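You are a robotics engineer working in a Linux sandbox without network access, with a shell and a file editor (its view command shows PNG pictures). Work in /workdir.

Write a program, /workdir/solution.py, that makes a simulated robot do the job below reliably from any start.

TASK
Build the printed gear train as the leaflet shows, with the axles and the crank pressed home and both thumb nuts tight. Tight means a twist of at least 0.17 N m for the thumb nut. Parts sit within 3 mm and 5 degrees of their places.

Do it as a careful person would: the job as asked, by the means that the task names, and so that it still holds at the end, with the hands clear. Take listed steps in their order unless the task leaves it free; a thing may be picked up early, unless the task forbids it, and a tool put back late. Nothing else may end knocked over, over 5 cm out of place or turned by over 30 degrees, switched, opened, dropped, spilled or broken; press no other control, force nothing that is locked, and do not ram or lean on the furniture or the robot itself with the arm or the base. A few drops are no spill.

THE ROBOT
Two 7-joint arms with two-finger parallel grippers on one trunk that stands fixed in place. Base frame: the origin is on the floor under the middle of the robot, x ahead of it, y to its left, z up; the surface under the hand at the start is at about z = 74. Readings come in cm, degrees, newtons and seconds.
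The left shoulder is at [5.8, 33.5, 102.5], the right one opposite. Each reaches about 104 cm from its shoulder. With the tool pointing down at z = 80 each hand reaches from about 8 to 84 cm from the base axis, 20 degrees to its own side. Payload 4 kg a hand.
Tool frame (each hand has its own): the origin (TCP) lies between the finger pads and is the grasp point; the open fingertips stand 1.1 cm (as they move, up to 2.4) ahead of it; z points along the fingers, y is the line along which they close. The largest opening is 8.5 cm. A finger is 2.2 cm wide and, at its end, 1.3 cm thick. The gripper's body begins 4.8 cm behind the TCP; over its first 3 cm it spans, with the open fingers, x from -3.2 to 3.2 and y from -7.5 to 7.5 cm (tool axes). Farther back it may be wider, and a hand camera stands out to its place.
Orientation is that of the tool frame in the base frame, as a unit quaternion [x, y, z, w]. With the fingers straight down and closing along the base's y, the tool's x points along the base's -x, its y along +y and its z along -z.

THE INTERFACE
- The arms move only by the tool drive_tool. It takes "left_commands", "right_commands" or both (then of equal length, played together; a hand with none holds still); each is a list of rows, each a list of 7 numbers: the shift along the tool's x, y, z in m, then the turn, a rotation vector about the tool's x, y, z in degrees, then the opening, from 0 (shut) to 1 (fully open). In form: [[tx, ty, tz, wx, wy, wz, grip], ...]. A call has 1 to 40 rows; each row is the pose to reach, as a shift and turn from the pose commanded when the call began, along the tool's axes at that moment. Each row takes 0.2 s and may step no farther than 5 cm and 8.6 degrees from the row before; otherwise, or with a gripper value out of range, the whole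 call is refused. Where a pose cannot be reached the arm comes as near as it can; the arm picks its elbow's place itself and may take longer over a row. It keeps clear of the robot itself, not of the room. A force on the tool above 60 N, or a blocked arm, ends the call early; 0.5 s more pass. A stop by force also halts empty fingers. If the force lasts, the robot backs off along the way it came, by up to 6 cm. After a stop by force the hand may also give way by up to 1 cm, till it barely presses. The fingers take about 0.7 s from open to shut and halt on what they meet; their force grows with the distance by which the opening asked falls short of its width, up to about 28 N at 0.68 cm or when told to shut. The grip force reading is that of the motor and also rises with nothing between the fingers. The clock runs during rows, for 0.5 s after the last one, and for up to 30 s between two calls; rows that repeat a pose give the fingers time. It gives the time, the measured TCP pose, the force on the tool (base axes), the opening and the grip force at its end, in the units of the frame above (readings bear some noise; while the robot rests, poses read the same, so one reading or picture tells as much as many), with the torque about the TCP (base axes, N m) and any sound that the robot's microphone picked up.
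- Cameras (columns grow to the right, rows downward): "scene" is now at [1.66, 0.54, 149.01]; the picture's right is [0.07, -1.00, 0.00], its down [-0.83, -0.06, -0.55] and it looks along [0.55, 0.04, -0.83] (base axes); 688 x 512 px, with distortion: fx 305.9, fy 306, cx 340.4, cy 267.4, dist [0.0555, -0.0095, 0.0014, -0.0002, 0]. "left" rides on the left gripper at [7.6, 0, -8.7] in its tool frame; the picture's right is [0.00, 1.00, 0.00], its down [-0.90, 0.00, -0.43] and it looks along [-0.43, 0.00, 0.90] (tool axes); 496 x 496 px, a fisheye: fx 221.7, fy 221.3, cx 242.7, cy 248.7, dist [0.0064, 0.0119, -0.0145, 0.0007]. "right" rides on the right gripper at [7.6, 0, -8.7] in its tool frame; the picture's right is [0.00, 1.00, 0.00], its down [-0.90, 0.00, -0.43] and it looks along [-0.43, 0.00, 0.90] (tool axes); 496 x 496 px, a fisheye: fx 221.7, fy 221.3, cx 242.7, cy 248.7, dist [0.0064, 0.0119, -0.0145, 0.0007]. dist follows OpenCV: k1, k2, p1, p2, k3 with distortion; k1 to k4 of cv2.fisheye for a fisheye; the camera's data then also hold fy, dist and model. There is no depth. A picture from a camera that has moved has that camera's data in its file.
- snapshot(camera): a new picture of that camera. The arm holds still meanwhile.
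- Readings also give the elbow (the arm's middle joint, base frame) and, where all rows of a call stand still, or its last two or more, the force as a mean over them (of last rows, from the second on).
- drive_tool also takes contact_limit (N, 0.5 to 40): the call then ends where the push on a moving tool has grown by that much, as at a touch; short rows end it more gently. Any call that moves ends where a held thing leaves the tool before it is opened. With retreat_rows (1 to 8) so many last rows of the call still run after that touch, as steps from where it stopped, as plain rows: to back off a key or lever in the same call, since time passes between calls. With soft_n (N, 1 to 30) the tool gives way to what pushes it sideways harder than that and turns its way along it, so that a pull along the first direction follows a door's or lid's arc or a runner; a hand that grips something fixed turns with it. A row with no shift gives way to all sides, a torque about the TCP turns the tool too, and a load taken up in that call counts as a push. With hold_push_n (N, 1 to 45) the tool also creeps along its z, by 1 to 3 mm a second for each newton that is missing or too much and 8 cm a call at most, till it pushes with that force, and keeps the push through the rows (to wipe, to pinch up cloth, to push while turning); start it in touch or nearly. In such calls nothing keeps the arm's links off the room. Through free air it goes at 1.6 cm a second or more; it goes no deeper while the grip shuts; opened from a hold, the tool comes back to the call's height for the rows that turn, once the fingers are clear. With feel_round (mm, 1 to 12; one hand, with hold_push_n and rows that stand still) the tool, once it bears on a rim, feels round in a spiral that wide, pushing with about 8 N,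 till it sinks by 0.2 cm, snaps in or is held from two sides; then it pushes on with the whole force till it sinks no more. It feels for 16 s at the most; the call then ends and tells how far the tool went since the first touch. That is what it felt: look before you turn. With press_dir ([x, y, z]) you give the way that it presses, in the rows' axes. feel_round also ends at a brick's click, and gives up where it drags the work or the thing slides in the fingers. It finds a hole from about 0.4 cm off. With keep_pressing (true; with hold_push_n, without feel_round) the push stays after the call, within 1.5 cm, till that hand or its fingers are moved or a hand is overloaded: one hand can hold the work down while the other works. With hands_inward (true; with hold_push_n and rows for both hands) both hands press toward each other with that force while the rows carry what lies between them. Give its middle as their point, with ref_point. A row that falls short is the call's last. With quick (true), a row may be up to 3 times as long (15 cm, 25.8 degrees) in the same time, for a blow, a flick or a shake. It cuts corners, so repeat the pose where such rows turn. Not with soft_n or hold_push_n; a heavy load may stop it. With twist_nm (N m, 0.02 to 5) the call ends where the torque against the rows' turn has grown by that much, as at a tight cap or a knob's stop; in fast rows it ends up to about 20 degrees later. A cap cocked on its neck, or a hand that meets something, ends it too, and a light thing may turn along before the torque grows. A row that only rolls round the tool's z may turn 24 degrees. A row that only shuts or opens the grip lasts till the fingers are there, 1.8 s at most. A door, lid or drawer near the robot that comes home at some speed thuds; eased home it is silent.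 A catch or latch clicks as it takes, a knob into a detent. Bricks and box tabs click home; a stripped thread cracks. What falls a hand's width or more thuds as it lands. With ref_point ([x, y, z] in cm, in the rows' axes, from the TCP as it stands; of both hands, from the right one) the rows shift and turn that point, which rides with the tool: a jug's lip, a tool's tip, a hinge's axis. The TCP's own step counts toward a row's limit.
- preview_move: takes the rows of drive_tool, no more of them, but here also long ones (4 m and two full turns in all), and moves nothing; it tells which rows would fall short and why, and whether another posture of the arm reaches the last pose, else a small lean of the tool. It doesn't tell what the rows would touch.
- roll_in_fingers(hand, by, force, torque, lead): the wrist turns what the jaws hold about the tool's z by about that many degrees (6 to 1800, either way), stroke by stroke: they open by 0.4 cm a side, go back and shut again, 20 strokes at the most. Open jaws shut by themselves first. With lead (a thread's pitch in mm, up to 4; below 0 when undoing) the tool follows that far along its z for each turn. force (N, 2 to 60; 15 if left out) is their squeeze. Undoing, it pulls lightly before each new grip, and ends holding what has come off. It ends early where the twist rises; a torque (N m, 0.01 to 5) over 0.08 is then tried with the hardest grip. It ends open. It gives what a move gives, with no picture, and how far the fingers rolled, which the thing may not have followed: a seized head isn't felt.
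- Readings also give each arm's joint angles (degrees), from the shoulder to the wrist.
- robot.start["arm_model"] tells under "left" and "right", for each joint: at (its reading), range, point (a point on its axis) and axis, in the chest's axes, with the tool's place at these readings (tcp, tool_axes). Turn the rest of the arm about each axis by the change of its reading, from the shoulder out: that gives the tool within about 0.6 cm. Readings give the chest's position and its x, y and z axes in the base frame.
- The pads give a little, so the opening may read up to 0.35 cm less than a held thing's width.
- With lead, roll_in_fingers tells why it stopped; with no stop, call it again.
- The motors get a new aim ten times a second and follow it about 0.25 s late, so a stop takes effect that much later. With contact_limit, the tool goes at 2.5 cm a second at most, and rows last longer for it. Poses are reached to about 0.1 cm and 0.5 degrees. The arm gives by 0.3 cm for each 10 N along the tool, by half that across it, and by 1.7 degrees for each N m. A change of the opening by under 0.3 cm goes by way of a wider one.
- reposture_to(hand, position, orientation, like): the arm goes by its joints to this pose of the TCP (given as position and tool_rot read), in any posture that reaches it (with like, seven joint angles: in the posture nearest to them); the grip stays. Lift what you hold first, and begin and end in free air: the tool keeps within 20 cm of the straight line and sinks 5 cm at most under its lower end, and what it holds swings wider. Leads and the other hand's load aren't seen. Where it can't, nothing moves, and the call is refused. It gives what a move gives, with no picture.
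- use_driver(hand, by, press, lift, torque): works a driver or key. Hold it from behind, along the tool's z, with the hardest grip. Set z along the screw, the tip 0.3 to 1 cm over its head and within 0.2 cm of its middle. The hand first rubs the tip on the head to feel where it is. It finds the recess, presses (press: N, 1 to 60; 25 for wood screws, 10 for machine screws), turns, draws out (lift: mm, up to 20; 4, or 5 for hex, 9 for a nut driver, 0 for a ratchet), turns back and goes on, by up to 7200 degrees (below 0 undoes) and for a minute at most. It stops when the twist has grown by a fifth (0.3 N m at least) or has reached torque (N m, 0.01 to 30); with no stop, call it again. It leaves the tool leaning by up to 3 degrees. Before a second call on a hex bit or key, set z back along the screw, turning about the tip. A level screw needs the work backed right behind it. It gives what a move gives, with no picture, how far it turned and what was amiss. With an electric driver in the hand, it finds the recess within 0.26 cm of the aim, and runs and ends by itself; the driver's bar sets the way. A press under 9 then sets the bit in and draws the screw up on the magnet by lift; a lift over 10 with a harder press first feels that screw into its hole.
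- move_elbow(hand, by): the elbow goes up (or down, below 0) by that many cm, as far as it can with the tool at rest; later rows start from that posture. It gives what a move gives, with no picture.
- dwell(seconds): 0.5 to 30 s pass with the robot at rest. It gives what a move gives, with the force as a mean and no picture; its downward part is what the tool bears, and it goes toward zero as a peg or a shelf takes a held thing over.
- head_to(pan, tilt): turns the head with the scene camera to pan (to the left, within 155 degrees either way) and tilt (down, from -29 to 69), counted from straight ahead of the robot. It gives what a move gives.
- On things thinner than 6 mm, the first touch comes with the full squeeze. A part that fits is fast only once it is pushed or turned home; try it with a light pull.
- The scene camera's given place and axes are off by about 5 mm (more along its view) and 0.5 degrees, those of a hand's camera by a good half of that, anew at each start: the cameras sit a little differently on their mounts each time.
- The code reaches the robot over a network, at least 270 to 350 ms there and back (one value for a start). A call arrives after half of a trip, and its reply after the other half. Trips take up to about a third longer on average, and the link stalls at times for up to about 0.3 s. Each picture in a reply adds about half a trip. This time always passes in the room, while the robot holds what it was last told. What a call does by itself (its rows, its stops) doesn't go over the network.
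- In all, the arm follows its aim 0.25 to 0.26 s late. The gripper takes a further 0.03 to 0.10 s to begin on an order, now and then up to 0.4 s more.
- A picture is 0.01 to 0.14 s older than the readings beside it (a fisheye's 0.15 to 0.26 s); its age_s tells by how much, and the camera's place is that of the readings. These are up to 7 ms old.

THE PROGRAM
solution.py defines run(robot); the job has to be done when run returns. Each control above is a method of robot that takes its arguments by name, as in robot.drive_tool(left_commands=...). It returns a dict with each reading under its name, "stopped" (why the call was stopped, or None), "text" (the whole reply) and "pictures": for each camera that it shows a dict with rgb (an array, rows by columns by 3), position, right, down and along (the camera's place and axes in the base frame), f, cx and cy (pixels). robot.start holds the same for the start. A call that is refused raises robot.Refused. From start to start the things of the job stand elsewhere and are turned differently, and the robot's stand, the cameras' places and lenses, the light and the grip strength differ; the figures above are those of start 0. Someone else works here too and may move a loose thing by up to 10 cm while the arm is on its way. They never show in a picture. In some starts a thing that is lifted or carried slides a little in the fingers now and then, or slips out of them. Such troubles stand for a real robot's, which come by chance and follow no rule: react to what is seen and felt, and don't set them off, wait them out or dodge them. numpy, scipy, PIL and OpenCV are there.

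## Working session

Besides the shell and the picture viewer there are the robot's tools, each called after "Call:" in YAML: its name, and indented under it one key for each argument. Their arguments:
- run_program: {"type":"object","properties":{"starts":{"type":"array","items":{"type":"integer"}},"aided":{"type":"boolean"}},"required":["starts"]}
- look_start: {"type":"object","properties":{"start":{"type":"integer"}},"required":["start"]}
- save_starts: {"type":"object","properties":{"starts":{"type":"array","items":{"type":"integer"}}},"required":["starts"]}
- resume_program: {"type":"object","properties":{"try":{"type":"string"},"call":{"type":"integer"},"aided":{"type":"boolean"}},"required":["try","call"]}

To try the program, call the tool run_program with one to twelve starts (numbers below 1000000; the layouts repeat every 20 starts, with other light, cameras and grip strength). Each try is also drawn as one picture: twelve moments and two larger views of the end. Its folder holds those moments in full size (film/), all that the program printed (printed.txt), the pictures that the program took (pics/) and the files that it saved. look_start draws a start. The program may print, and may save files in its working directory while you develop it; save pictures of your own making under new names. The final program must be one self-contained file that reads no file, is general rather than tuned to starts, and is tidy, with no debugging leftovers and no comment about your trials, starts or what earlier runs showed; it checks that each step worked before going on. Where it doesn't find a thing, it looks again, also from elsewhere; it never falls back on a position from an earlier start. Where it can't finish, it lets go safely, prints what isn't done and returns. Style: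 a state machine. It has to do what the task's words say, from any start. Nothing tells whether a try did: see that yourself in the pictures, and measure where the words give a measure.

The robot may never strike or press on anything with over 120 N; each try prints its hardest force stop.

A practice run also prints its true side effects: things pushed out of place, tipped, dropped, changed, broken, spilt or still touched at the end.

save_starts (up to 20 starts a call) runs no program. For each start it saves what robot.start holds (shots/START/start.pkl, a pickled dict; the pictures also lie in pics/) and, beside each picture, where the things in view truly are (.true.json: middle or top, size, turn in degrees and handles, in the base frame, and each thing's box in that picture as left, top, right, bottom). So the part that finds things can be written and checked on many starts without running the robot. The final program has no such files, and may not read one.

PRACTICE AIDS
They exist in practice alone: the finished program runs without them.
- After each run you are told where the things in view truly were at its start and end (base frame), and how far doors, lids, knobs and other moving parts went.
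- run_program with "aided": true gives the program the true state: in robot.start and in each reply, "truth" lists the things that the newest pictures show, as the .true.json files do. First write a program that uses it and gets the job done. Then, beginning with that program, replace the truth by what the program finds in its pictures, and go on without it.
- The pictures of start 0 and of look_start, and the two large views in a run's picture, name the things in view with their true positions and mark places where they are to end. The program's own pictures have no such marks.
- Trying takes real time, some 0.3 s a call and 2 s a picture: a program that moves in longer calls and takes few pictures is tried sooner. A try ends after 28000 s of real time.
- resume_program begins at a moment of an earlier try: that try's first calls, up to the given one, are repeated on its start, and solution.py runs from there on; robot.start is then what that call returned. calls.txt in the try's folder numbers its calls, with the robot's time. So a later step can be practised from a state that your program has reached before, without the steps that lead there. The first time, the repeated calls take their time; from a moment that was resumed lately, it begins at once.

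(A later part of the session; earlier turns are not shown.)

```bash
cd /workdir && cat src/25_parts.py src/30_fit.py
```

```text
TABLE = 74.0
PLATE, AXLE_TOP, STUD_TOP = 1.95, 6.75, 7.9
AXLE_X = [(i - 2) * 3.75 for i in range(5)]
STUD_X = [-12.0, 12.0]


class Hold(NamedTuple):
    """Where the fingers can hold a part: their tips `height` above its underside and at `x` along it,
    closing across it within `slack` degrees."""

    width: float
    height: float
    x: float = 0.0
    slack: float = 90.0
    for_fitting: bool = True


class Part:
    """A part, modelled about the middle of its underside, with its seat on the base and its present pose.

    It goes down on (or, an axle, into) something whose top is `entry` above the table. It is carried with
    `leeway` under it, for it may slide in the fingers."""

    def __init__(self, kind, name, colour, painted, holds, x, z, entry, unpainted=(), middle=None):
        self.kind, self.name, self.colour, self.holds, self.entry = kind, name, colour, holds, entry
        self.painted, self.solids = painted, [*painted, *unpainted]
        self.seat = Pose([x, 0, z])
        self.points = np.vstack(self.solids)
        self.height = float(self.points[:, 2].max())
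        self.middle = np.array(middle or UP * self.height / 2)
        self.radius = float(np.linalg.norm(self.points - self.middle, axis=1).max())
        self.round = kind not in ("bridge", "crank")
        self.reversible = kind in ("axle", "spacer", "pillar", "nut")
        self.pressed = kind in ("axle", "crank")
        self.leeway = 2.0 if kind == "bridge" else float(np.clip(self.height - holds[0].height + 0.2, 1.3, 3.0))
        self.pose, self.handled, self.entered, self.fitted = None, False, False, False

    def resting(self, xy, rotation):
        """The pose in which it rests on the table, turned this way, with its middle over xy."""
        pose = Pose(at(xy, 0) - at(rotation.apply(self.middle), 0), rotation)
        return Pose(pose.p + UP * (TABLE - pose(self.points)[:, 2].min()), rotation)


def parts_in_order():
    """The parts in the leaflet's order."""
    def tube(kind, name, colour, height, grip, x, entry):
        return Part(kind, name, colour, [rod(0.8, 0, height)], [Hold(1.6, grip)], x, PLATE, entry)

    def double_gear(colour, i):
        return Part("gear", f"{colour} gear", colour, [rod(2.52, 0, 0.8), rod(1.3, 0.8, 1.8)],
                    [Hold(2.92, 1.0), Hold(5.4, 0.15, for_fitting=False)], AXLE_X[i], PLATE + 0.9 * (i - 1), AXLE_TOP)

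    return [
        *(Part("axle", f"axle {i + 1}", "steel", [rod(0.4, 0, 5.8)], [Hold(0.8, 1.5)], x, 0.95, PLATE)
          for i, x in enumerate(AXLE_X)),
        tube("spacer", "green spacer", "green", 0.9, 0.15, AXLE_X[2], AXLE_TOP),
        tube("spacer", "blue spacer", "blue", 1.8, 0.4, AXLE_X[3], AXLE_TOP),
        tube("spacer", "purple spacer", "purple", 2.7, 0.8, AXLE_X[4], AXLE_TOP),
        Part("pinion", "pinion", "red", [rod(1.3, 0, 0.9), rod(0.7, 0, 6.0)], [Hold(1.41, 2.6)],
             AXLE_X[0], PLATE, AXLE_TOP),
        double_gear("yellow", 1), double_gear("green", 2), double_gear("blue", 3),
        Part("gear", "output gear", "purple", [rod(2.52, 0, 0.8), rod(0.9, 0.8, 1.0)], [Hold(5.4, 0.15)],
             AXLE_X[4], PLATE + 2.7, AXLE_TOP),
        *(tube("pillar", f"pillar {i + 1}", "black", 3.8, 1.5, x, STUD_TOP) for i, x in enumerate(STUD_X)),
        Part("bridge", "bridge", "orange", [box((-13.1, -1.1, 0), (13.1, 1.1, 0.8), (14, 2, 2))],
             [Hold(2.2, -0.15, x, slack=1) for x in (0.0, -1.9, 1.9)], 0.0, PLATE + 3.8, STUD_TOP),
        *(Part("nut", f"thumb nut {i + 1}", "black", [rod(1.14, 0, 1.2)], [Hold(2.35, 0.25)], x, PLATE + 4.6, STUD_TOP)
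          for i, x in enumerate(STUD_X)),
        Part("crank", "crank", "red", [rod(1.18, 0, 1.75), box((0, -0.7, 1.3), (3.6, 0.7, 1.7))],
             [Hold(2.4, 0.3, slack=16), Hold(0.85, 2.1, 3.0, for_fitting=False)], AXLE_X[0], PLATE + 4.9, PLATE + 6.0,
             unpainted=[rod(0.42, 1.7, 3.7, 3.0)], middle=(0.5, 0, 1.0))]


HUES = {"red": (-25, 13, 0.33), "orange": (15, 29.3, 0.4), "yellow": (41, 65, 0.42),
        "green": (85, 150, 0.27), "blue": (195, 238, 0.3), "purple": (245, 295, 0.27)}
X, Y, Z, ROLL, PITCH, YAW = np.eye(6)


def paint(colours, name):
    """How surely each pixel has the named colour, from 0 to 1."""
    hue, saturation, value = np.moveaxis(cv2.cvtColor(np.maximum(colours, 0), cv2.COLOR_RGB2HSV), -1, 0)
    if name == "black":
        lit = float(np.clip(np.percentile(value, 70), 0.65, 1.0))
        return np.clip((0.66 - value / lit) / 0.2, 0, 1) * (saturation * value < np.where(hue < 60, 0.2, 0.11))
    low, high, edge = HUES[name]
    return np.clip(saturation / edge - 0.5, 0, 1) * ((hue - low) % 360 < high - low) * (value > 0.12)


def blurred(image, sigma):
    return cv2.GaussianBlur(image, (0, 0), sigma)


class Patch:
    """The piece of a picture around a part, for comparing the part's outline with a model's."""

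    FINE = 4

    def __init__(self, view, colour, points, margin):
        self.view = view
        pixel = view.pixel_size(points.mean(0))
        uv, pad = view.project(points), margin / pixel + 3
        limit = view.valid.shape[::-1]
        self.corner = np.clip(uv.min(0) - pad, 0, np.subtract(limit, 2)).astype(int)
        end = np.clip(uv.max(0) + pad, self.corner + 2, limit).astype(int)
        window = np.s_[self.corner[1]:end[1], self.corner[0]:end[0]]
        self.valid = view.valid[window].astype(np.float32)
        self.seen = paint(view.balanced(window), colour).astype(np.float32) * self.valid
        contours = cv2.findContours((self.seen > 0.5).astype(np.uint8), cv2.RETR_EXTERNAL, cv2.CHAIN_APPROX_SIMPLE)[0]
        filled = cv2.drawContours(np.zeros(self.seen.shape, np.uint8), contours, -1, 1, -1)
        self.seen = np.maximum(self.seen, cv2.erode(filled, np.ones((3, 3), np.uint8)))
        self.blobs = cv2.connectedComponents(filled)[1]
        self.band = cv2.getStructuringElement(cv2.MORPH_ELLIPSE, (2 * int(0.6 / pixel + 0.5) + 1,) * 2)

    def draw(self, solids, pose):
        rows, columns = self.seen.shape
        canvas = np.zeros((rows * self.FINE, columns * self.FINE), np.uint8)
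        for solid in solids:
            uv = ((self.view.project(pose(solid)) - self.corner + 0.5) * self.FINE - 0.5) * 16
            cv2.fillConvexPoly(canvas, cv2.convexHull(np.round(uv).astype(np.int32)), 255, cv2.LINE_8, 4)
        return cv2.resize(canvas, (columns, rows), interpolation=cv2.INTER_AREA) * self.valid / 255

    def overlap(self, solids, pose):
        """Intersection over union of the model's outline and, close around it, the blobs that it touches."""
        model = self.draw(solids, pose) > 0.5
        seen = np.isin(self.blobs, np.setdiff1d(self.blobs[model], [0])) & (cv2.dilate(model * np.uint8(1), self.band) > 0)
        return float((model & seen).sum() / max((model | seen).sum(), 1))


def fit_outline(views, part, pose, freedoms, spread=None, reach=0.6):
    """Moves a part's model along the given freedoms till its outline matches the pictures.

    Returns the pose and the overlap in each view."""
    freedoms = np.array(freedoms, float)
    patches = [Patch(view, part.colour, pose(part.points), reach + 0.6) for view in views]
    pixel = np.mean([view.pixel_size(pose(part.middle)) for view in views])
    units = np.where(np.abs(freedoms[:, :3]).any(1), pixel, np.degrees(pixel / part.radius))
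    stiffness = (units / spread) ** 2 * 0.6 if spread is not None else np.zeros(len(units))
    x = np.zeros(len(units))

    def placed(values):
        return pose.nudged((values * units) @ freedoms, part.middle)

    def misfit(values, sigma):
        model = placed(values)
        return np.concatenate([blurred(p.draw(part.painted, model) - p.seen, sigma).ravel() for p in patches])

    sigma = max(1.0, 0.6 * reach / pixel)
    while True:
        for _ in range(3):
            error, probe = misfit(x, sigma), 0.5 * sigma
            slopes = np.array([misfit(x + probe * e, sigma) - misfit(x - probe * e, sigma)
                               for e in np.eye(len(x))]) / (2 * probe)
            normal = slopes @ slopes.T
            normal += np.diag(stiffness + 0.002 * normal.trace() / len(x) + 1e-6)
            step = np.clip(np.linalg.solve(normal, -slopes @ error - stiffness * x), -2 * sigma, 2 * sigma)
            x += step
            if np.abs(step).max() < 0.08 * sigma:
                break
        if sigma <= 1.0:
            return placed(x), [p.overlap(part.painted, placed(x)) for p in patches]
        sigma = max(1.0, sigma / 2)


class Rim:
    """Points on the edges of a flat face, with normals that point into the face."""

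    def __init__(self, length, width, z, holes):
        along, across = np.linspace(-0.47, 0.47, 36), np.linspace(-0.4, 0.4, 10)
        points, normals = [], []
        for s in (1, -1):
            points += [np.column_stack([along * length, 0 * along + s * width / 2, 0 * along + z]),
                       np.column_stack([0 * across + s * length / 2, across * width, 0 * across + z])]
            normals += [np.tile([0, -s, 0], (36, 1)), np.tile([-s, 0, 0], (10, 1))]
        self.outer = 92
        for x, radius in holes:
            points.append(circle(radius, z, x, 18))
            normals.append(circle(1.0, 0, 0, 18))
        self.points, self.normals = np.vstack(points), np.vstack(normals).astype(float)

    def measure(self, view, pose, shade, reach):
        """Where the picture shows these edges: which ones, their pixels and their normals in the picture."""
        points, normals = pose(self.points), pose.r.apply(self.normals)
        uv = view.project(points)
        tangent = view.project(points + 0.01 * np.cross(normals, pose.axis)) - uv
        n = tangent[:, ::-1] * [-1, 1] / np.linalg.norm(tangent, axis=1)[:, None]
        n *= np.sign(((view.project(points + 0.01 * normals) - uv) * n).sum(1))[:, None]
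        span = max(1.5, reach / view.pixel_size(pose.p)) + 2
        offsets = np.arange(-span, span + 0.01, 0.25)
        profiles = shade(view.sample(uv[:, None] + offsets[:, None] * n[:, None]))
        rise, offsets = gaussian_filter1d(profiles, 2.5, axis=1, order=1)[:, 7:-7] * 4, offsets[7:-7]
        peak = np.clip(rise.argmax(1), 1, len(offsets) - 2)
        before, top, after = (rise[np.arange(len(peak)), peak + d] for d in (-1, 0, 1))
        shift = offsets[peak] + 0.125 * (before - after) / np.minimum(before - 2 * top + after, -1e-6)
        sharp = ((view.origin - points) * normals).sum(1) > 0
        sharp[self.outer:] |= shade is brightness
        good = (top > before) & (top > after) & (top > 0.045) & sharp & view.sees(points)
        return good, (uv + shift[:, None] * n)[good], n[good]

    def misfit(self, view, pose, measured):
        good, uv, n = measured
        return ((view.project(pose(self.points[good])) - uv) * n).sum(1)

    def fit(self, views, pose, shade, freedoms, reaches, spread=3.0):
        """Returns the pose that matches the edges and how many edge points agree with it."""
        freedoms, x = np.array(freedoms, float), np.zeros(len(freedoms))
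        for reach in reaches:
            found = [self.measure(view, pose.nudged(x @ freedoms), shade, reach) for view in views]

            def residuals(values):
                moved = pose.nudged(values @ freedoms)
                return np.concatenate([self.misfit(v, moved, m) for v, m in zip(views, found)] + [0.3 * values / spread])

            result = least_squares(residuals, x, loss="cauchy", f_scale=max(0.3, 2 * reach), max_nfev=15)
            x = result.x
        return pose.nudged(x @ freedoms), int((np.abs(result.fun[:-len(x)]) < 0.6).sum())


def brightness(colours):
    return colours.mean(-1)


def orangeness(colours):
    return 1.6 * (colours[..., 0] - colours[..., 1])


def bridge_paint(colours):
    return paint(colours, "orange") * np.clip(4 * orangeness(colours) - 1.6, 0, 1)


def whiteness(colours):
    return np.clip(colours.min(-1) - 0.55, 0, 0.75)


def oddness(colours):
    """1 where a picture shows something other than the bare table."""
    smooth = blurred(colours, 1.0)
    value = smooth.max(-1)
    slope = np.hypot(*np.gradient(np.log(value + 0.05)))
    return (value - smooth.min(-1) > 0.25 * value) | (value < 0.5) | (slope > 0.03)


def calibrate(hands, views, rim, base):
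    """Finds how the cameras really sit on the hands from views of the base from all round.

    Returns the base's pose and the share of edge points that agree with it."""
    x = np.concatenate([hand.mount for hand in hands] + [np.zeros(4)])
    spread = np.array(([0.4] * 3 + [0.5] * 3) * len(hands) + [3.0, 3.0, 0.15, 5.0])
    terms = [np.hstack([np.eye(3)[:, :2]] + [view.tool.r.as_matrix() * (view.hand is hand) for hand in hands])
             for view in views]
    offsets = np.concatenate([view.given[0] - view.tool(CAMERA_IN_TOOL) for view in views])
    bias = np.linalg.solve(sum(t.T @ t for t in terms) + 0.05 * np.eye(terms[0].shape[1]), np.vstack(terms).T @ offsets)
    for hand in hands:
        hand.bias = at(bias, 0)

    def settle(values):
        for view in views:
            view.remount(values[6 * hands.index(view.hand):][:6])
        return base.nudged(values[-4:] @ np.array([X, Y, Z, YAW]))

    for reach in (1.0, 0.6, 0.35, 0.2, 0.12):
        pose = settle(x)
        found = [rim.measure(view, pose, brightness, reach) for view in views]

        def residuals(values):
            moved = settle(values)
            return np.concatenate([rim.misfit(v, moved, m) for v, m in zip(views, found)] + [0.3 * values / spread])

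        result = least_squares(residuals, x, loss="cauchy", f_scale=max(0.3, 2 * reach), max_nfev=15)
        x = result.x
    for i, hand in enumerate(hands):
        hand.mount = x[6 * i:][:6]
    return settle(x), float(np.mean(np.abs(result.fun[:-len(x)]) < 0.6))


class Grid:
    """Square cells on a level above the table, for top views and for heights."""

    def __init__(self, cell, low, high):
        self.cell, self.low = cell, np.array(low, float)
        self.xy = np.stack(np.meshgrid(*(np.arange(a, b, cell) for a, b in zip(low, high)), indexing="ij"), -1)
        self.shape = self.xy.shape[:2]

    def level(self, z):
        return np.dstack([self.xy, np.full(self.shape, z)])

    def index(self, points):
        cells = np.round((np.asarray(points)[..., :2] - self.low) / self.cell).astype(int)
        return tuple(np.clip(cells[..., i], 0, self.shape[i] - 1) for i in (0, 1))

    def footprint(self, points):
        mask = np.zeros(self.shape, np.uint8)
        corners = np.round((points[:, :2] - self.low)[:, ::-1] / self.cell * 16).astype(np.int32)
        return cv2.fillConvexPoly(mask, cv2.convexHull(corners), 1, cv2.LINE_8, 4) > 0

    def top_view(self, views, z, shade):
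        """A shade of the level z seen from above, each cell taken from the nearest camera that sees it."""
        points = self.level(z)
        image, nearest = np.zeros(self.shape, np.float32), np.full(self.shape, np.inf)
        for view in views:
            distance = np.where(view.sees(points), np.linalg.norm(points - view.origin, axis=-1), np.inf)
            better = distance < nearest
            image[better] = view.sample(view.project(points), shade(view.balanced()).astype(np.float32))[better]
            nearest[better] = distance[better]
        return image

    def spots(self, image, radius):
        """The places where the image has a spot of about this radius."""
        size = radius / self.cell
        response = blurred(image, 0.6 * size) - blurred(image, 1.3 * size)
        window = np.ones((2 * int(1.5 * size) + 1,) * 2, np.uint8)
        return self.xy[(response == cv2.dilate(response, window)) & (response > 0.17)]

    def find_bar(self, image, length, width, within=True):
        """How much the best bright bar of this size with its middle in the given cells stands out, its place and its yaw."""
        half = int((length / 2 + 2) / self.cell)
        u, v = np.mgrid[-half:half + 1, -half:half + 1] * self.cell
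        best = (-1.0, None, 0.0)

        def attempt(yaw):
            c, s = np.cos(np.radians(yaw)), np.sin(np.radians(yaw))
            outside = np.maximum(np.abs(c * u + s * v) - length / 2, np.abs(c * v - s * u) - width / 2)
            inner, ring = (outside < 0) & (outside > -1.2), (outside > 0) & (outside < 0.9)
            kernel = (inner / inner.sum() - ring / ring.sum()).astype(np.float32)
            score = cv2.filter2D(image, -1, kernel, borderType=cv2.BORDER_CONSTANT) * within
            return float(score.max()), self.xy.reshape(-1, 2)[score.argmax()], yaw

        for yaws in (np.arange(-180, 0, 4.0), np.arange(-3, 3.1, 1.0)):
            best = max((attempt(best[2] + yaw) for yaw in yaws), key=lambda found: found[0])
        return best


def axle_tops(view, centre, reach):
    """The bright, dark-rimmed end faces of axles at the height of centre and within reach of it, nearest first."""
    grid = Grid(0.04, centre[:2] - reach - 0.6, centre[:2] + reach + 0.6)
    points = grid.level(centre[2])
    image = view.sample(view.project(points)).min(-1)
    u, v = np.mgrid[-12:13, -12:13] * grid.cell
    r, sector = np.hypot(u, v), np.floor(np.arctan2(u, v) * 3 / np.pi) % 6

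    def mean(mask):
        return cv2.filter2D(image, -1, (mask / mask.sum()).astype(np.float32))

    rims = np.array([mean((r > 0.32) & (r < 0.42) & (sector == i)) for i in range(6)])
    score = (mean(r < 0.27) - 0.5 * (rims.mean(0) + rims.max(0))) * view.sees(points)
    distance = np.linalg.norm(points - centre, axis=-1)
    peaks = (score == cv2.dilate(score, np.ones((21, 21), np.uint8))) & (score > 0.17) & (distance < reach)
    return list(points[peaks][np.argsort(distance[peaks])])
```

```bash
cd /workdir && cat src/40_bench.py
```

```text
def slab(x0, x1, y0, y1, height):
    return box((x0, y0, 0), (x1, y1, height), (7, 2, 2))


class Bench:
    """What is known of the things on the table."""

    BASE = [slab(-13.7, 13.7, -4.2, 4.2, 1.0), slab(-13.2, 13.2, -3.0, 3.0, PLATE),
            *(rod(0.3, 0, STUD_TOP, x) for x in STUD_X)]
    RACK = [slab(-16.7, 16.7, -7.5, 1.9, 0.5), slab(-14.8, 3.2, -6.3, -3.9, 1.5),
            *(rod(radius, 0, 1.9, x) - [0, 5, 0] for x, radius in ((5.0, 0.3), (9.0, 0.3), (13.3, 0.7)))]
    RACK_HOLES = [(x, -5.1, 0.5) for x in (-13.0, -9.4, -5.8, -2.2, 1.4)]
    BASE_RIM = Rim(26.4, 6.0, PLATE, [(x, 0.39) for x in AXLE_X])
    BRIDGE_RIM = Rim(26.2, 2.2, 0.8, [(AXLE_X[0], 0.74), *((x, 0.43) for x in AXLE_X[1:]), *((x, 0.34) for x in STUD_X)])
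    LEANS = {"spacer": [(90, 0)], "pillar": [(90, 0)], "nut": [(90, 0)], "pinion": [(98, 0)],
             "gear": [(180, 0), (141, 0), (90, 0)], "crank": [(28, 0), (90, 82), (90, -82), (153, 180)]}

    def __init__(self):
        self.parts = parts_in_order()
        self.grid = Grid(0.3, (12.0, -63.0), (90.0, 63.0))
        self.base = self.rack = None
        self.dismissed = []
        self.clutter = np.zeros(self.grid.shape, np.float32)
        self.bare = np.zeros(self.grid.shape, bool)

    def of_kind(self, kind):
        return [part for part in self.parts if part.kind == kind]

    def where(self, part):
        return self.base * part.seat if part.fitted or part.entered else part.pose

    def solids(self, but=()):
        """All known things as convex solids in the base frame."""
        things = [(self.base, self.BASE), (self.rack, self.RACK)]
        things += [(self.where(part), part.solids) for part in self.parts if part not in but]
        return [pose(solid) for pose, solids in things if pose is not None for solid in solids]

    def assembly(self):
        return [self.where(part)(solid) for part in self.parts if part.fitted for solid in part.solids]

    def find_base(self, views):
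        """Looks for the white plate, or the bridge on it: anywhere at first, later only where it can have been pushed to."""
        bridge = self.of_kind("bridge")[0]
        within = self.base is None or np.linalg.norm(self.grid.xy - self.base.p[:2], axis=-1) < 12
        level, shade, width = (bridge.seat.p[2] + 0.8, bridge_paint, 2.2) if bridge.fitted else (PLATE, whiteness, 6.0)
        score, xy, yaw = self.grid.find_bar(self.grid.top_view(views, TABLE + level, shade), 26.3, width, within)
        if score < (0.2 if self.base is None else 0.08):
            raise Lost("the base is not in view")
        ends = [Pose(at(xy, TABLE), spin(yaw + turn)) for turn in (0, 180)]
        if self.base is None:
            red = self.grid.top_view(views, TABLE + PLATE, lambda colours: paint(colours, "red"))
            mark = box((-8.5, -2.8, 0), (-6.5, -1.2, 0), 7)
            return max(ends, key=lambda pose: red[self.grid.index(pose(mark))].sum())
        return min(ends, key=lambda pose: abs(wrap(pose.yaw - self.base.yaw)))

    def follow_base(self, views, guesses=()):
        """Measures anew where the base stands, for it slides easily: by its plate, or by the bridge once that is on."""
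        bridge = self.of_kind("bridge")[0]
        rim, shade, seat = self.BRIDGE_RIM, orangeness, bridge.seat
        if not bridge.fitted:
            rim, shade, seat = self.BASE_RIM, brightness, Pose((0, 0, 0))
            views = [view.without(self.assembly()) for view in views]
        pose, agreeing = rim.fit(views, self.base * seat, shade, [X, Y, YAW], (0.25, 0.12, 0.1), [0.06, 0.06, 0.2])
        for guess in (self.base, *guesses):
            moved, count = rim.fit(views, guess * seat, shade, [X, Y, YAW], (1.0, 0.6, 0.3, 0.15, 0.1), [0.5, 0.5, 2.0])
            if count > 1.25 * agreeing + 5:
                pose, agreeing = moved, count
        if agreeing < 10:
            raise Lost("the base is not where it was")
        self.base = pose * seat.inverse()
        return agreeing

    def find_loose(self, views):
        """Finds the parts that are not fitted yet, and what else is on the table."""
        loose = [part for part in self.parts if not part.fitted and not part.entered]
        bridge = self.of_kind("bridge")[0]
        if bridge in loose:
            bridge.pose = self.find_bridge(views)
            if bridge.pose is not None and not bridge.handled:
                self.rack = Pose(at(bridge.pose.p, TABLE), spin(bridge.pose.yaw))
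        if self.rack is None:
            raise Lost("the rack is not in view")
        for axle, hole in zip(self.of_kind("axle"), self.RACK_HOLES):
            if axle in loose and not axle.handled:
                axle.pose = Pose(self.rack(hole))
        self.search([part for part in loose if part.kind in self.LEANS], views)
        for kind in ("pillar", "nut"):
            self.share([part for part in loose if part.kind == kind and not part.handled])
        self.map_clutter(views)

    def share(self, twins):
        """Of parts that are alike, each goes to the seat nearer to it."""
        def length(poses):
            return sum(np.sum((pose.p - self.base(twin.seat.p)) ** 2) for twin, pose in zip(twins, poses))

        if all(twin.pose for twin in twins):
            for twin, pose in zip(twins, min(permutations([twin.pose for twin in twins]), key=length)):
                twin.pose = pose

    def find_bridge(self, views):
        level = TABLE + 2.3
        score, xy, yaw = self.grid.find_bar(self.grid.top_view(views, level, bridge_paint), 26.2, 2.2)
        return self.measure_bridge(nearest_views(views, at(xy, level), 4), Pose(at(xy, level - 0.8), spin(yaw))) if score > 0.3 else None

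    def measure_bridge(self, views, pose):
        """The bridge's pose, with the big hole at its proper end."""
        pose, agreeing = self.BRIDGE_RIM.fit(views, pose, orangeness, [X, Y, Z, YAW], (0.8, 0.4, 0.2, 0.1))
        if agreeing < 30:
            raise Lost("the bridge is not where it was")
        ends, hole = [pose, pose * Pose((0, 0, 0), spin(180))], circle(0.58, 0.8, AXLE_X[0])[None]

        def redness(end):
            return np.mean([view.sample(view.project(end(hole)))[..., 0] for view in views if view.sees(end(hole)).all()] or [1.0])

        return min(ends, key=redness)

    def in_hand(self, part, view, held):
        """How the part sits in the fingers, in which it may have slid."""
        if part.kind == "axle":
            return held
        x, y, z = view.tool.r.as_matrix().T
        if part.kind == "bridge":
            freedoms = [np.r_[x, 0, 0, 0], np.r_[y, 0, 0, 0], np.r_[0, 0, 0, y], np.r_[0, 0, 0, z]]
            return view.tool.inverse() * self.BRIDGE_RIM.fit([view], view.tool * held, orangeness, freedoms, (0.5, 0.25, 0.1), 1.0)[0]
        pose, overlaps = fit_outline([view], part, view.tool * held, [np.r_[x, 0, 0, 0]], reach=0.3)
        seen = view.tool.inverse() * pose
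        return seen if overlaps[0] > 0.7 and np.linalg.norm(seen.p - held.p) > 0.15 else held

    def is_seated(self, part, view):
        """Whether the picture shows the part on its post and down on its seat."""
        seat = self.base * part.seat
        if part.kind == "bridge":
            pose, agreeing = self.BRIDGE_RIM.fit([view], seat, orangeness, [X, Y, Z, YAW], (0.6, 0.3, 0.1))
            self.last_check = (pose.p[2] - seat.p[2], agreeing)
            return agreeing > 20 and abs(pose.p[2] - seat.p[2]) < 0.3
        posts = [self.base(rod(0.4, part.seat.p[2] + part.height, AXLE_TOP, x)) for x in AXLE_X]
        view = view.without(posts[1:] if part.entry == AXLE_TOP and part.kind != "pinion" else [])
        fits = [fit_outline([view], part, Pose(seat.p + UP * lift, seat.r), [Z], reach=0.4) for lift in (0, 1.5, 3.5)]
        pose, overlaps = max(fits, key=lambda fit: fit[1][0] - 0.02 * abs(fit[0].p[2] - seat.p[2]))
        self.last_check = (pose.p[2] - seat.p[2], overlaps[0])
        least, slack = (0.35, 1.6) if part.kind == "spacer" else (0.55, 0.5)
        return overlaps[0] > least and abs(pose.p[2] - seat.p[2]) < slack

    def unhidden(self, part, views, point):
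        """The views without the fitted things that stand before this point or look like the part."""
        fitted = [other for other in self.parts if other.fitted]
        posts = [(x, STUD_TOP) for x in STUD_X] + [(other.seat.p[0], AXLE_TOP) for other in fitted if other.kind == "axle"]
        things = [(self.base(rod(0.3, z - 0.6, z, x)), "steel") for x, top in posts for z in np.arange(top, PLATE, -0.6)]
        things += [(self.where(other)(solid), other.colour) for other in fitted if other.kind != "axle" for solid in other.solids]
        return [view.without([solid for solid, colour in things if colour == part.colour
                              or np.linalg.norm(solid.mean(0) - view.origin) < np.linalg.norm(point - view.origin) - 1.1])
                for view in views]

    def examine(self, part, views, point):
        """Like match, but next to a known thing the part may also rest on it and lean in any way."""
        def fitted(pose, freedoms, reach=0.5):
            pose, overlaps = fit_outline(views, part, pose, freedoms, reach=reach)
            return pose, float(np.mean(overlaps))

        views, support = self.unhidden(part, views, point), self.support(part)
        resting, overlap = self.match(part, views, point)
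        if not support[self.grid.footprint(point + circle(part.radius))].any():
            return resting, overlap
        point = fitted(Pose(point - part.middle), [X, Y, Z], 1.5)[0](part.middle)
        starts = [Pose(point - turn.apply(part.middle), turn) for turn in all_turns(part)]
        patches = [Patch(view, part.colour, point + box(-np.ones(3), np.ones(3)) * part.radius, 0.5) for view in views]
        starts.sort(key=lambda pose: -sum(patch.overlap(part.painted, pose) for patch in patches))
        fits = [fitted(pose, [X, Y, Z, ROLL, PITCH, YAW], 0.7) for pose in [resting] + starts[:3 if part.round else 8]]
        free, best = max(fits, key=lambda fit: fit[1])
        free = self.right_way_up(part, views, free)
        if free.tilt < 12:
            upright = fitted(Pose(free.p, spin(free.yaw)), [X, Y, Z] + [YAW] * (not part.round), 0.3)
            free, best = upright if upright[1] > best - 0.02 else (free, best)
        points = free(part.points)
        borne = -0.15 < (points[:, 2] - TABLE).min() and (points[:, 2] - TABLE - support[self.grid.index(points)]).min() < 0.6
        flat = self.grid.footprint(resting(part.points))
        possible = (self.heights([part], False)[flat] > 0).mean() < 0.3 and (part.reversible or resting.axis @ free.axis > -0.5)
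        return (resting, overlap) if not borne or (possible and overlap > best - 0.03) else (free, best)

    @staticmethod
    def right_way_up(part, views, pose):
        """Settles what the outline leaves open. A gear's upper side bears a pointer or a small wheel; the other is plain."""
        if part.kind != "gear":
            return pose * Pose(2 * part.middle, OVER) if part.reversible and pose.tilt > 90 else pose
        rings, vote = np.array([circle(radius, 0.4, 0, 60) for radius in (1.15, 1.4, 1.65)]), 0.0
        for view in views:
            toward = view.origin - pose.p
            front = pose.axis @ toward / np.linalg.norm(toward)
            points = pose(rings + 0.4 * np.sign(front) * UP)
            shades = brightness(view.sample(view.project(points)))[view.sees(points)]
            if len(shades) > 90:
                low, middle, high = np.percentile(shades, [3, 50, 97])
                vote += front * abs(front) * np.clip((high - low) / middle - 0.35, -0.2, 0.2)
        return pose if vote >= 0 else pose * Pose(0.8 * UP, OVER)

    def match(self, part, views, xy, reach=0.8):
        """The resting pose near xy that explains the pictures best, and how well."""
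        def fitted(rotations, freedoms):
            poses = [part.resting(xy, rotation) for rotation in rotations]
            if len(poses) > 1:
                patches = [Patch(view, part.colour, np.vstack([pose(part.points) for pose in poses]), 0.5) for view in views]
                poses.sort(key=lambda pose: -sum(patch.overlap(part.painted, pose) for patch in patches))
            fits = [fit_outline(views, part, pose, freedoms, reach=reach) for pose in poses[:2]]
            return max(((pose, float(np.mean(overlaps))) for pose, overlaps in fits), key=lambda fit: fit[1])

        turns = [spin(yaw) for yaw in range(0, 360, 30)]
        best = fitted(turns[:1], [X, Y]) if part.round else fitted(turns, [X, Y, YAW])
        for lean in self.LEANS[part.kind] if 0.25 < best[1] < 0.88 else []:
            other = fitted([turn * Rot.from_euler("YZ", lean, degrees=True) for turn in turns], [X, Y, YAW])
            best = other if other[1] > best[1] + 0.04 else best
        return best

    def search(self, parts, views):
        """Gives each of the parts the blob of its colour that matches it best, or no pose at all."""
        taken = [part.pose.p for part in self.parts if part not in parts and part.pose is not None and not part.fitted]
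        found, matches = {}, []
        for part in parts:
            shape = (part.kind, part.colour, part.handled)
            if shape not in found:
                found[shape] = self.candidates(part, views)
            matches += [(score - self.doubt(part, pose(part.middle)), part, pose) for pose, score in found[shape] if score > 0.48]
        for part in parts:
            part.pose = None
        for score, part, pose in sorted(matches, key=lambda match: -match[0]):
            if part.pose is None and all(np.linalg.norm(pose(part.middle)[:2] - p[:2]) > 1.3 for p in taken):
                part.pose, part.score = pose, score
                taken.append(pose(part.middle))

    def candidates(self, part, views):
        """Poses and overlaps for the blobs of a part's colour. One that has been handled may have fallen onto something."""
        grid, found = self.grid, []
        alike = [self.where(other)(solid) for other in self.parts if other.fitted and other.colour == part.colour for solid in other.solids]
        views = [view.without(alike) for view in views]
        paints = [paint(view.balanced(), part.colour) for view in views]
        support = self.support(part)
        for height in (0.6, 2.4, 4.2, 6.0, 7.5) if part.handled else (0.6,):
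            level = grid.level(TABLE + height)
            seen = [view.sees(level) for view in views]
            votes = sum(view.sample(view.project(level), image) * s for view, image, s in zip(views, paints, seen))
            for xy in grid.spots((votes / np.maximum(sum(seen), 1)).astype(np.float32), max(1.0, float(part.points[0, 0]))):
                point = at(xy, TABLE + height)
                showing = nearest_views(views, point, 4 if part.handled else 3)
                if showing and (height < 1 or support[grid.index(point)] > height - 2.5):
                    near = part.handled and (part.pose is None or np.linalg.norm(xy - part.pose.p[:2]) < 15)
                    found += [self.examine(part, showing, point)] if near else [self.match(part, showing, point)] * (height < 1)
        return found

    def doubt(self, part, point):
        """What speaks against a thing at this point being the part: its distance, and earlier closer looks."""
        dismissals = sum(kind == part.kind and np.linalg.norm(place[:2] - point[:2]) < 1.5 for kind, place in self.dismissed)
        distance = np.linalg.norm(point - self.base.p)
        return 0.002 * distance + 0.01 * max(0.0, distance - 45) + 0.2 * dismissals

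    def map_clutter(self, views):
        """Whatever is neither bare table nor a known thing is taken to be the higher the wider it is."""
        known = self.solids()
        odd = self.grid.top_view([view.without(known) for view in views], TABLE + 0.3, oddness) > 0.5
        odd = cv2.morphologyEx(odd.astype(np.uint8), cv2.MORPH_OPEN, np.ones((2, 2), np.uint8))
        odd = cv2.morphologyEx(odd, cv2.MORPH_CLOSE, cv2.getStructuringElement(cv2.MORPH_ELLIPSE, (11, 11)))
        pieces = cv2.connectedComponents(odd)[1]
        floor = np.isin(pieces, pieces[0]) & (odd > 0) & (self.grid.xy[..., 0] < self.base.p[0])
        width = cv2.distanceTransform(odd, cv2.DIST_L2, 3) * self.grid.cell
        self.clutter = np.where((odd > 0) & ~floor, np.maximum(1.5, 2.2 * width), 0).astype(np.float32)
        for part in self.parts:
            if part.pose is not None and not part.fitted and part.kind in self.LEANS:
                own = self.grid.footprint(part.pose(part.points)).astype(np.uint8)
                self.clutter[cv2.dilate(own, cv2.getStructuringElement(cv2.MORPH_ELLIPSE, (11, 11))) > 0] = 0
        self.bare = odd == 0

    def support(self, part):
        """How high the known things stand that the part could rest on, at or close to each cell."""
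        return cv2.dilate(self.heights([part], False), np.ones((7, 7), np.uint8))

    def heights(self, but=(), clutter=True):
        """How high things stand above each cell of the table."""
        heights = self.clutter * np.float32(clutter)
        for solid in self.solids(but):
            cells = self.grid.footprint(solid)
            heights[cells] = np.maximum(heights[cells], solid[:, 2].max() - TABLE)
        return heights


def all_turns(part):
    """Orientations spread over all the ways in which a part can lie."""
    rings = [(0, 1), (30, 6), (60, 10), (90, 12)] + [(120, 10), (150, 6), (180, 1)] * (not part.reversible)
    return [Rot.from_euler("ZYZ", [360 * i / count, tilt, roll], degrees=True)
            for tilt, count in rings for i in range(count) for roll in ([0] if part.round else range(0, 360, 45))]


def nearest_views(views, point, count=3):
    """The views that show a point from nearest and most steeply."""
    showing = [view for view in views if view.sees(point + box((-2, -2, 0), (2, 2, 3))).all()]
    return sorted(showing, key=lambda view: np.linalg.norm((view.origin - point) * [1, 1, 0.4]))[:count]
```

```bash
cd /workdir && cat src/50_hand.py src/60_plan.py
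```

```text
class Hand:
    """One arm. Rows are relative to the commanded pose, so that pose is tracked here as aim and turn."""

    FULL_OPENING = 8.6
    UPPER_ARM, FOREARM, WRIST_TO_TCP = 42.1, 31.4, 31.0
    PARKED_JOINTS = [-50.0, 26.0, -47.0, 95.0, 20.0, 68.0, 133.0]

    def __init__(self, robot, name):
        self.robot, self.name, self.reply = robot, name, robot.start
        self.side = 1 if name == "left" else -1
        self.shoulder = np.add(robot.start["chest position"], robot.start["arm_model"][name]["point"][1])
        self.parking = Pose((46, self.side * 46, 98), facing(self.side * 45))
        self.aim, self.turn, self.opening = self.position, self.rotation, self.width
        self.mount, self.bias = np.zeros(6), np.zeros(3)
        self.holding = self.tugged = False
        self.beyond_reach = []

    def reading(self, key):
        return np.array(self.reply[f"{self.name}_{key}"], float)

    position = property(lambda self: self.reading("position"))
    rotation = property(lambda self: Rot.from_quat(self.reading("tool_rot")))
    pose = property(lambda self: Pose(self.position, self.rotation))
    commanded = property(lambda self: Pose(self.aim, self.turn))
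    force = property(lambda self: self.reading("contact_force"))
    moment = property(lambda self: self.reading("moment"))
    snapped = property(lambda self: "snap" in self.reply["text"])
    width = property(lambda self: float(self.reading("gripper_width")))

    def look(self):
        return View(self.robot.snapshot(camera=self.name)["pictures"][self.name], self)

    def split(self, rotation):
        """An orientation as its lean and its yaw, the yaw counted the way that the wrist can roll."""
        lean = swing(-UP, rotation.apply(UP))
        yaw = bearing((lean.inv() * rotation).apply([-1, 0, 0]))
        return lean.as_rotvec(), self.side * ((self.side * yaw + 35) % 360 - 35)

    def strain(self, pose):
        """0 for an easy pose, more near the arm's limits, infinite beyond them."""
        wrist = pose.p - self.WRIST_TO_TCP * pose.axis
        span = wrist - self.shoulder
        length, across = np.linalg.norm(span), max(-self.side * pose.p[1], -self.side * wrist[1])
        if not 26.8 < length < 72.4 or across > 24:
            return np.inf
        if any(np.linalg.norm(pose.p - other.p) < 3 and (pose.r * other.r.inv()).magnitude() < 0.2 for other in self.beyond_reach):
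            return np.inf
        upward = UP - span * span[2] / length ** 2
        bend = np.arccos((length ** 2 + self.FOREARM ** 2 - self.UPPER_ARM ** 2) / (2 * length * self.FOREARM))
        forearm = span / length * np.cos(bend) - upward / np.linalg.norm(upward) * np.sin(bend)
        roll = self.side * (self.split(pose.r)[1] - 0.6 * bearing(span))
        if forearm @ pose.axis < np.cos(np.radians(111)) or not -5 < roll < 290:
            return np.inf
        return max(0, length - 66) / 3 + max(0, 31 - length) / 2 + max(0, across) / 15 + abs(roll - 100) / 100

    def steps(self, start, goal, pace):
        """Poses along a straight line, each within a row's limits of the one before."""
        (lean0, yaw0), (lean1, yaw1) = self.split(start.r), self.split(goal.r)
        degrees = abs(yaw1 - yaw0) + np.degrees(np.linalg.norm(lean1 - lean0))
        count = int(max(1, np.ceil(np.linalg.norm(goal.p - start.p) / pace - 1e-6), np.ceil(degrees / 8.2)))
        return [Pose(start.p + (goal.p - start.p) * t,
                     Rot.from_rotvec(lean0 + (lean1 - lean0) * t) * facing(yaw0 + (yaw1 - yaw0) * t))
                for t in np.arange(1, count + 1) / count]

    def play(self, poses, **options):
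        """Drives through the poses, in as many calls as it takes. Returns why it stopped, or None."""
        while poses:
            rows, back = [], self.turn.inv()
            for pose in poses[:40]:
                turn = (back * pose.r).as_rotvec(degrees=True)
                if np.linalg.norm(turn) > 170:
                    break
                rows.append([*(back.apply(pose.p - self.aim) / 100), *turn, min(1.0, self.opening / self.FULL_OPENING)])
            goal, poses = poses[len(rows) - 1], poses[len(rows):]
            self.reply = self.robot.drive_tool(**{f"{self.name}_commands": rows}, **options)
            stopped, short = self.reply["stopped"], "out of reach" in self.reply["text"]
            if stopped or short or "hold_push_n" in options:
                self.adopt()
            else:
                self.track(goal)
            self.tugged |= self.force[2] < -4 or "heard: pop" in self.reply["text"]
            if self.holding and self.width < 0.3:
                self.holding = False
                raise Slipped(f"a part slipped out of the {self.name} hand")
            if stopped:
                return stopped
            if short and (np.linalg.norm(goal.p - self.aim) > 0.5 or (goal.r * self.turn.inv()).magnitude() > 0.04):
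                self.beyond_reach.append((poses or [goal])[-1])
                raise OutOfReach(f"the {self.name} hand cannot reach its goal")
            if short and poses:
                poses = self.steps(self.commanded, poses[0], 4.5) + poses[1:]
        return None

    def adopt(self):
        """After a stop the commanded pose is where the tool is, and deeper by what the arm gives."""
        self.aim, self.turn = self.position - 0.05 * max(0.0, self.force[2]) * UP, self.rotation

    def track(self, goal):
        """In free air a part of the difference between the goal and the reading is put down to drift."""
        self.aim, self.turn = goal.p, goal.r
        if np.linalg.norm(self.force) < 2.5:
            self.aim = self.aim + 0.45 * (self.position - self.aim)
            self.turn = Rot.from_rotvec(0.4 * (self.rotation * self.turn.inv()).as_rotvec()) * self.turn

    def follow(self, legs, **options):
        """Goes through (pose, cm a row) legs."""
        poses = [self.commanded]
        for goal, pace in legs:
            poses += self.steps(poses[-1], goal, pace)
        return self.play(poses[1:], **options)

    def travel(self, legs):
        """Like follow, through free air."""
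        stopped = self.follow(legs)
        if stopped:
            raise Trouble(f"the {self.name} hand was stopped on its way: {stopped}")

    def shift(self, by, pace=1.0, **options):
        return self.follow([(Pose(self.aim + by, self.turn), pace)], **options)

    def stay(self, rows=2, **options):
        return self.play([self.commanded] * rows, **options)

    def settle(self, goal, within=0.1):
        """Corrects the last fraction of a millimetre."""
        for _ in range(3):
            if np.linalg.norm((self.position - goal.p) * [1, 1, 0.4]) < within and (goal.r * self.rotation.inv()).magnitude() < 0.007:
                return
            self.follow([(goal, 1.0)])

    def set_opening(self, opening):
        self.opening, self.holding = opening, False
        self.stay()

    def roll(self, by, torque):
        """Screws on what is between the fingers and turns the open fingers back. Returns why it ended early, or None."""
        before, wrist = self.commanded, self.reading("joint angles")[-1]
        self.reply = self.robot.roll_in_fingers(hand=self.name, by=by, torque=torque, lead=1.0)
        stopped, rough = self.reply["stopped"], self.side * (self.reading("joint angles")[-1] - wrist)
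        self.opening, self.holding = max(self.width, 3.5), False
        self.adopt()
        back = rough + wrap(before.yaw - self.commanded.yaw - rough)
        self.play([Pose(self.aim, spin(turn) * self.turn) for turn in np.linspace(0, back, int(abs(back) / 20) + 2)])
        return stopped

    def take_posture(self):
        """Brings the arm to its parking pose in its usual posture."""
        self.reply = self.robot.reposture_to(hand=self.name, position=list(self.parking.p),
                                             orientation=list(self.parking.r.as_quat()), like=self.PARKED_JOINTS)
        self.adopt()


TRAVEL = TABLE + 12.0
GAP = 1.4
DETOUR = 8.0


@lru_cache(maxsize=None)
def gripper_points(width):
    return np.vstack([box(low, high, np.ceil(np.abs(np.subtract(high, low)) / spacing).astype(int) + 1)
                      for (low, high), spacing in zip(gripper_boxes(width), [0.7, 1.2, 1.5] * 2 + [2.0] * 3)])


def pitch_of(up):
    """How far the tool leans toward its camera's side from a direction given in its own axes."""
    return float(np.degrees(np.arctan2(-up[0], -up[2])))


class Grasp:
    """A way to take a part: with which hand and hold, where the tool goes, and how the part then sits in it.

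    Set down with the tool at the pitch `release`, the part ends upright if `rights` and else as it lay."""

    def __init__(self, hand, part, hold, pose, tool):
        self.hand, self.hold, self.tool = hand, hold, tool
        self.held = tool.inverse() * pose
        self.pitch = pitch_of(self.held.axis)
        self.release = float(np.clip(self.pitch, -75, 45))
        self.tilt_left = abs(self.pitch - self.release)
        self.rights = self.tilt_left < (72 if part.kind == "gear" else 1)
        if not self.rights:
            self.release = pitch_of(tool.r.inv().apply(UP))
        self.direct, self.cost = False, 0.0


class Planner:
    """Chooses grasps, places and ways for one part by the arms' reach and by what stands in the way."""

    def __init__(self, bench, hands, part):
        self.bench, self.hands, self.part = bench, hands, part
        heights = bench.heights(but=[part])
        self.near, self.wide = (cv2.dilate(heights, cv2.getStructuringElement(cv2.MORPH_ELLIPSE, (n, n))) for n in (3, 9))

    def overlap(self, heights, points):
        """How deep the points lie in the things on the table; below 0 where they are clear of them."""
        return float((TABLE + heights[self.bench.grid.index(points)] - points[:, 2]).max())

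    def crowding(self, tool, opening):
        """0 where the gripper has room, about 1 where it is close to something, far more where it hits."""
        points = tool(gripper_points(round(opening, 1))) - 0.05 * UP
        return sum(weight * np.clip(self.overlap(heights, points), 0, 3) for heights, weight in ((self.near, 8), (self.wide, 1)))

    def way(self, hand, goal, held=None):
        """Legs to the goal: up, across and down. A part is carried slowly and no higher than need be."""
        pace, body = 2.0 if held else 4.5, gripper_points(round(max(hand.opening, hand.width), 1))
        start = Pose(at(hand.aim, 0), hand.turn)
        poses = [start] + hand.steps(start, Pose(at(goal.p, 0), goal.r), pace)
        need = np.array([self.overlap(self.wide, pose(body)) + 1.2 for pose in poses])
        if held:
            need = np.maximum(need, [self.overlap(self.wide, (pose * held)(self.part.points)) + self.part.leeway for pose in poses])
        need = np.clip(maximum_filter1d(need, 3), TABLE if held else TRAVEL, TABLE + 28)
        need[[0, -1]] = np.maximum(need[[0, -1]], [hand.aim[2], goal.p[2]])
        levels = np.minimum(np.maximum.accumulate(need), np.maximum.accumulate(need[::-1])[::-1])
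        legs = [(Pose(at(pose.p, level), pose.r), pace) for pose, level in zip(poses, levels)]
        rise, descent = [(legs[0][0], 2.0), legs[0]], [legs[-1], (goal, 2.0)]
        return rise * bool(levels[0] > hand.aim[2] + 0.3) + legs[1:] + descent[int(levels[-1] < goal.p[2] + 0.3):]

    def effort(self, hand, tool, hold):
        """The cost of going down to this pose."""
        strain = max(hand.strain(tool), hand.strain(Pose(at(tool.p, max(TRAVEL, tool.p[2])), tool.r)))
        return strain if np.isinf(strain) else strain + self.crowding(tool, hold.width + GAP)

    def tool_on(self, pose, hold, rotation):
        """Where the tool, turned this way, holds the part without touching the table."""
        pitch, tip = pitch_of(rotation.inv().apply(pose.axis)), tip_length(hold.width)
        if self.part.kind == "gear" and abs(pitch) > 45:
            pad, height = [0, 0, tip - 0.7], 0.4
        else:
            corner = 0.75 * np.clip(pitch / 20, -1, 1)
            pad, height = [corner, 0, tip], hold.height + (1.1 - abs(corner)) * abs(np.sin(np.radians(pitch)))
        tool = Pose(pose([hold.x, 0, height]) - rotation.apply(pad), rotation)
        lowest = tool(box((-1.1, -hold.width / 2 - 1.3, tip), (1.1, hold.width / 2 + 1.3, tip)))[:, 2].min()
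        return Pose(tool.p + UP * max(0.0, TABLE + 0.15 - lowest), rotation)

    @staticmethod
    def orientations(pose):
        """Tool orientations whose fingers close square to the part's axis."""
        if pose.tilt < 30:
            return [pose.r * facing(yaw, pitch) for yaw in range(0, 360, 15) for pitch in (0, -15, 15, -30)]
        yaws = np.arange(0, 360, 30 if pose.tilt > 172 else 180) + bearing(pose.axis)
        return [facing(yaw, pitch) for yaw in yaws for pitch in (0, 16, 28, 40, 47, -20, -46, -65)]

    def grasps(self, pose):
        part, ends = self.part, [pose]
        if part.reversible and pose.tilt > 45:
            ends.append(pose * Pose(2 * part.middle, OVER))
        holds = part.holds[-1:] if part.kind == "gear" and pose.tilt > 45 else part.holds
        for end, hold in product(ends, holds):
            for rotation in self.orientations(end):
                if abs((end.r.inv() * rotation).apply([0, 1, 0])[0]) > np.sin(np.radians(hold.slack)) + 1e-6:
                    continue
                tool = self.tool_on(end, hold, rotation)
                for hand in self.hands:
                    effort = self.effort(hand, tool, hold)
                    if np.isfinite(effort):
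                        grasp = Grasp(hand, part, hold, end, tool)
                        grasp.cost = effort + abs(hold.x) / 2 + (180 - tool.tilt) / 20 + abs(grasp.release) / 30
                        grasp.cost += grasp.tilt_left / 40 if grasp.rights else DETOUR
                        yield grasp

    def over_seat(self, hand, held):
        """The cost and the tool's pose with the held part on its seat, the fingers closing across the base."""
        part, seat, options = self.part, self.bench.base * self.part.seat, []
        square = spin(-held.inverse().yaw if part.round else 0)
        for turn in (0, 180, 20, -20, 160, 200) if part.round else (0,):
            tool = seat * Pose((0, 0, 0), spin(turn) * square) * held.inverse()
            above = Pose(tool.p + UP * (TABLE + STUD_TOP + part.leeway - seat.p[2]), tool.r)
            options.append((max(hand.strain(tool), hand.strain(above)) + 2 * (turn % 180 > 0), tool))
        return min(options, key=lambda option: option[0])

    def best_grasp(self, pose, tried=()):
        """The best grasp, where possible one from which the part can go straight to its seat."""
        grasps, best = list(self.grasps(pose)), None
        for grasp in grasps:
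            grasp.cost += 3 * sum(grasp.hand is old.hand and grasp.hold == old.hold
                                  and (grasp.tool.r * old.tool.r.inv()).magnitude() < 0.4 for old in tried)
        for grasp in sorted(grasps, key=lambda grasp: grasp.cost):
            if best and grasp.cost > best.cost:
                break
            square = grasp.hold.for_fitting and pose.tilt < 4 and (abs(grasp.pitch) < 1 or self.part.kind == "bridge")
            fitting = self.over_seat(grasp.hand, grasp.held)[0] if square else np.inf
            grasp.direct = bool(np.isfinite(fitting))
            grasp.cost += fitting if grasp.direct else DETOUR
            best = grasp if best is None or grasp.cost < best.cost else best
        return best

    def rest_for(self, grasp, held):
        """A free place where the held part can be set down so that it can be taken again in a better way."""
        bench, part, grid, hand = self.bench, self.part, self.bench.grid, grasp.hand
        free = bench.bare & (self.near == 0)
        room = cv2.distanceTransform(free.astype(np.uint8), cv2.DIST_L2, 3)[::7, ::7] * grid.cell
        places, seat = grid.xy[::7, ::7], bench.base(part.seat.p)
        cost = (np.linalg.norm(places - hand.aim[:2], axis=-1) + np.linalg.norm(places - seat[:2], axis=-1)) / 30
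        cost += 0.5 * (7 - np.minimum(room - 0.5 * min(part.radius, 3), 7))
        usable = (room > 3) & (np.abs(places[..., 0] - bench.base.p[0] - 8) < 20)
        best = (np.inf, None)
        for xy, price in sorted(zip(places[usable], cost[usable]), key=lambda option: option[1])[:60]:
            if price + 3 + DETOUR * (not grasp.rights) > best[0]:
                break
            poses = [part.resting(xy, facing(yaw, grasp.release) * held.r) for yaw in range(0, 360, 30)]
            efforts = [self.effort(hand, pose * held.inverse(), grasp.hold)
                       + 20 * (self.overlap(self.wide, pose(part.points)) > 0.1) for pose in poses]
            for effort, pose in sorted(zip(efforts, poses), key=lambda option: option[0])[:1 if part.round and grasp.rights else 5]:
                after = part.resting(xy, spin(pose.yaw)) if grasp.rights else pose
                again = self.best_grasp(after) if effort < 6 else None
                if again:
                    best = min(best, (price + effort + again.cost, pose), key=lambda option: option[0])
        if best[1] is None:
            raise Trouble(f"there is no free place for the {part.name}")
        return best[1]
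```

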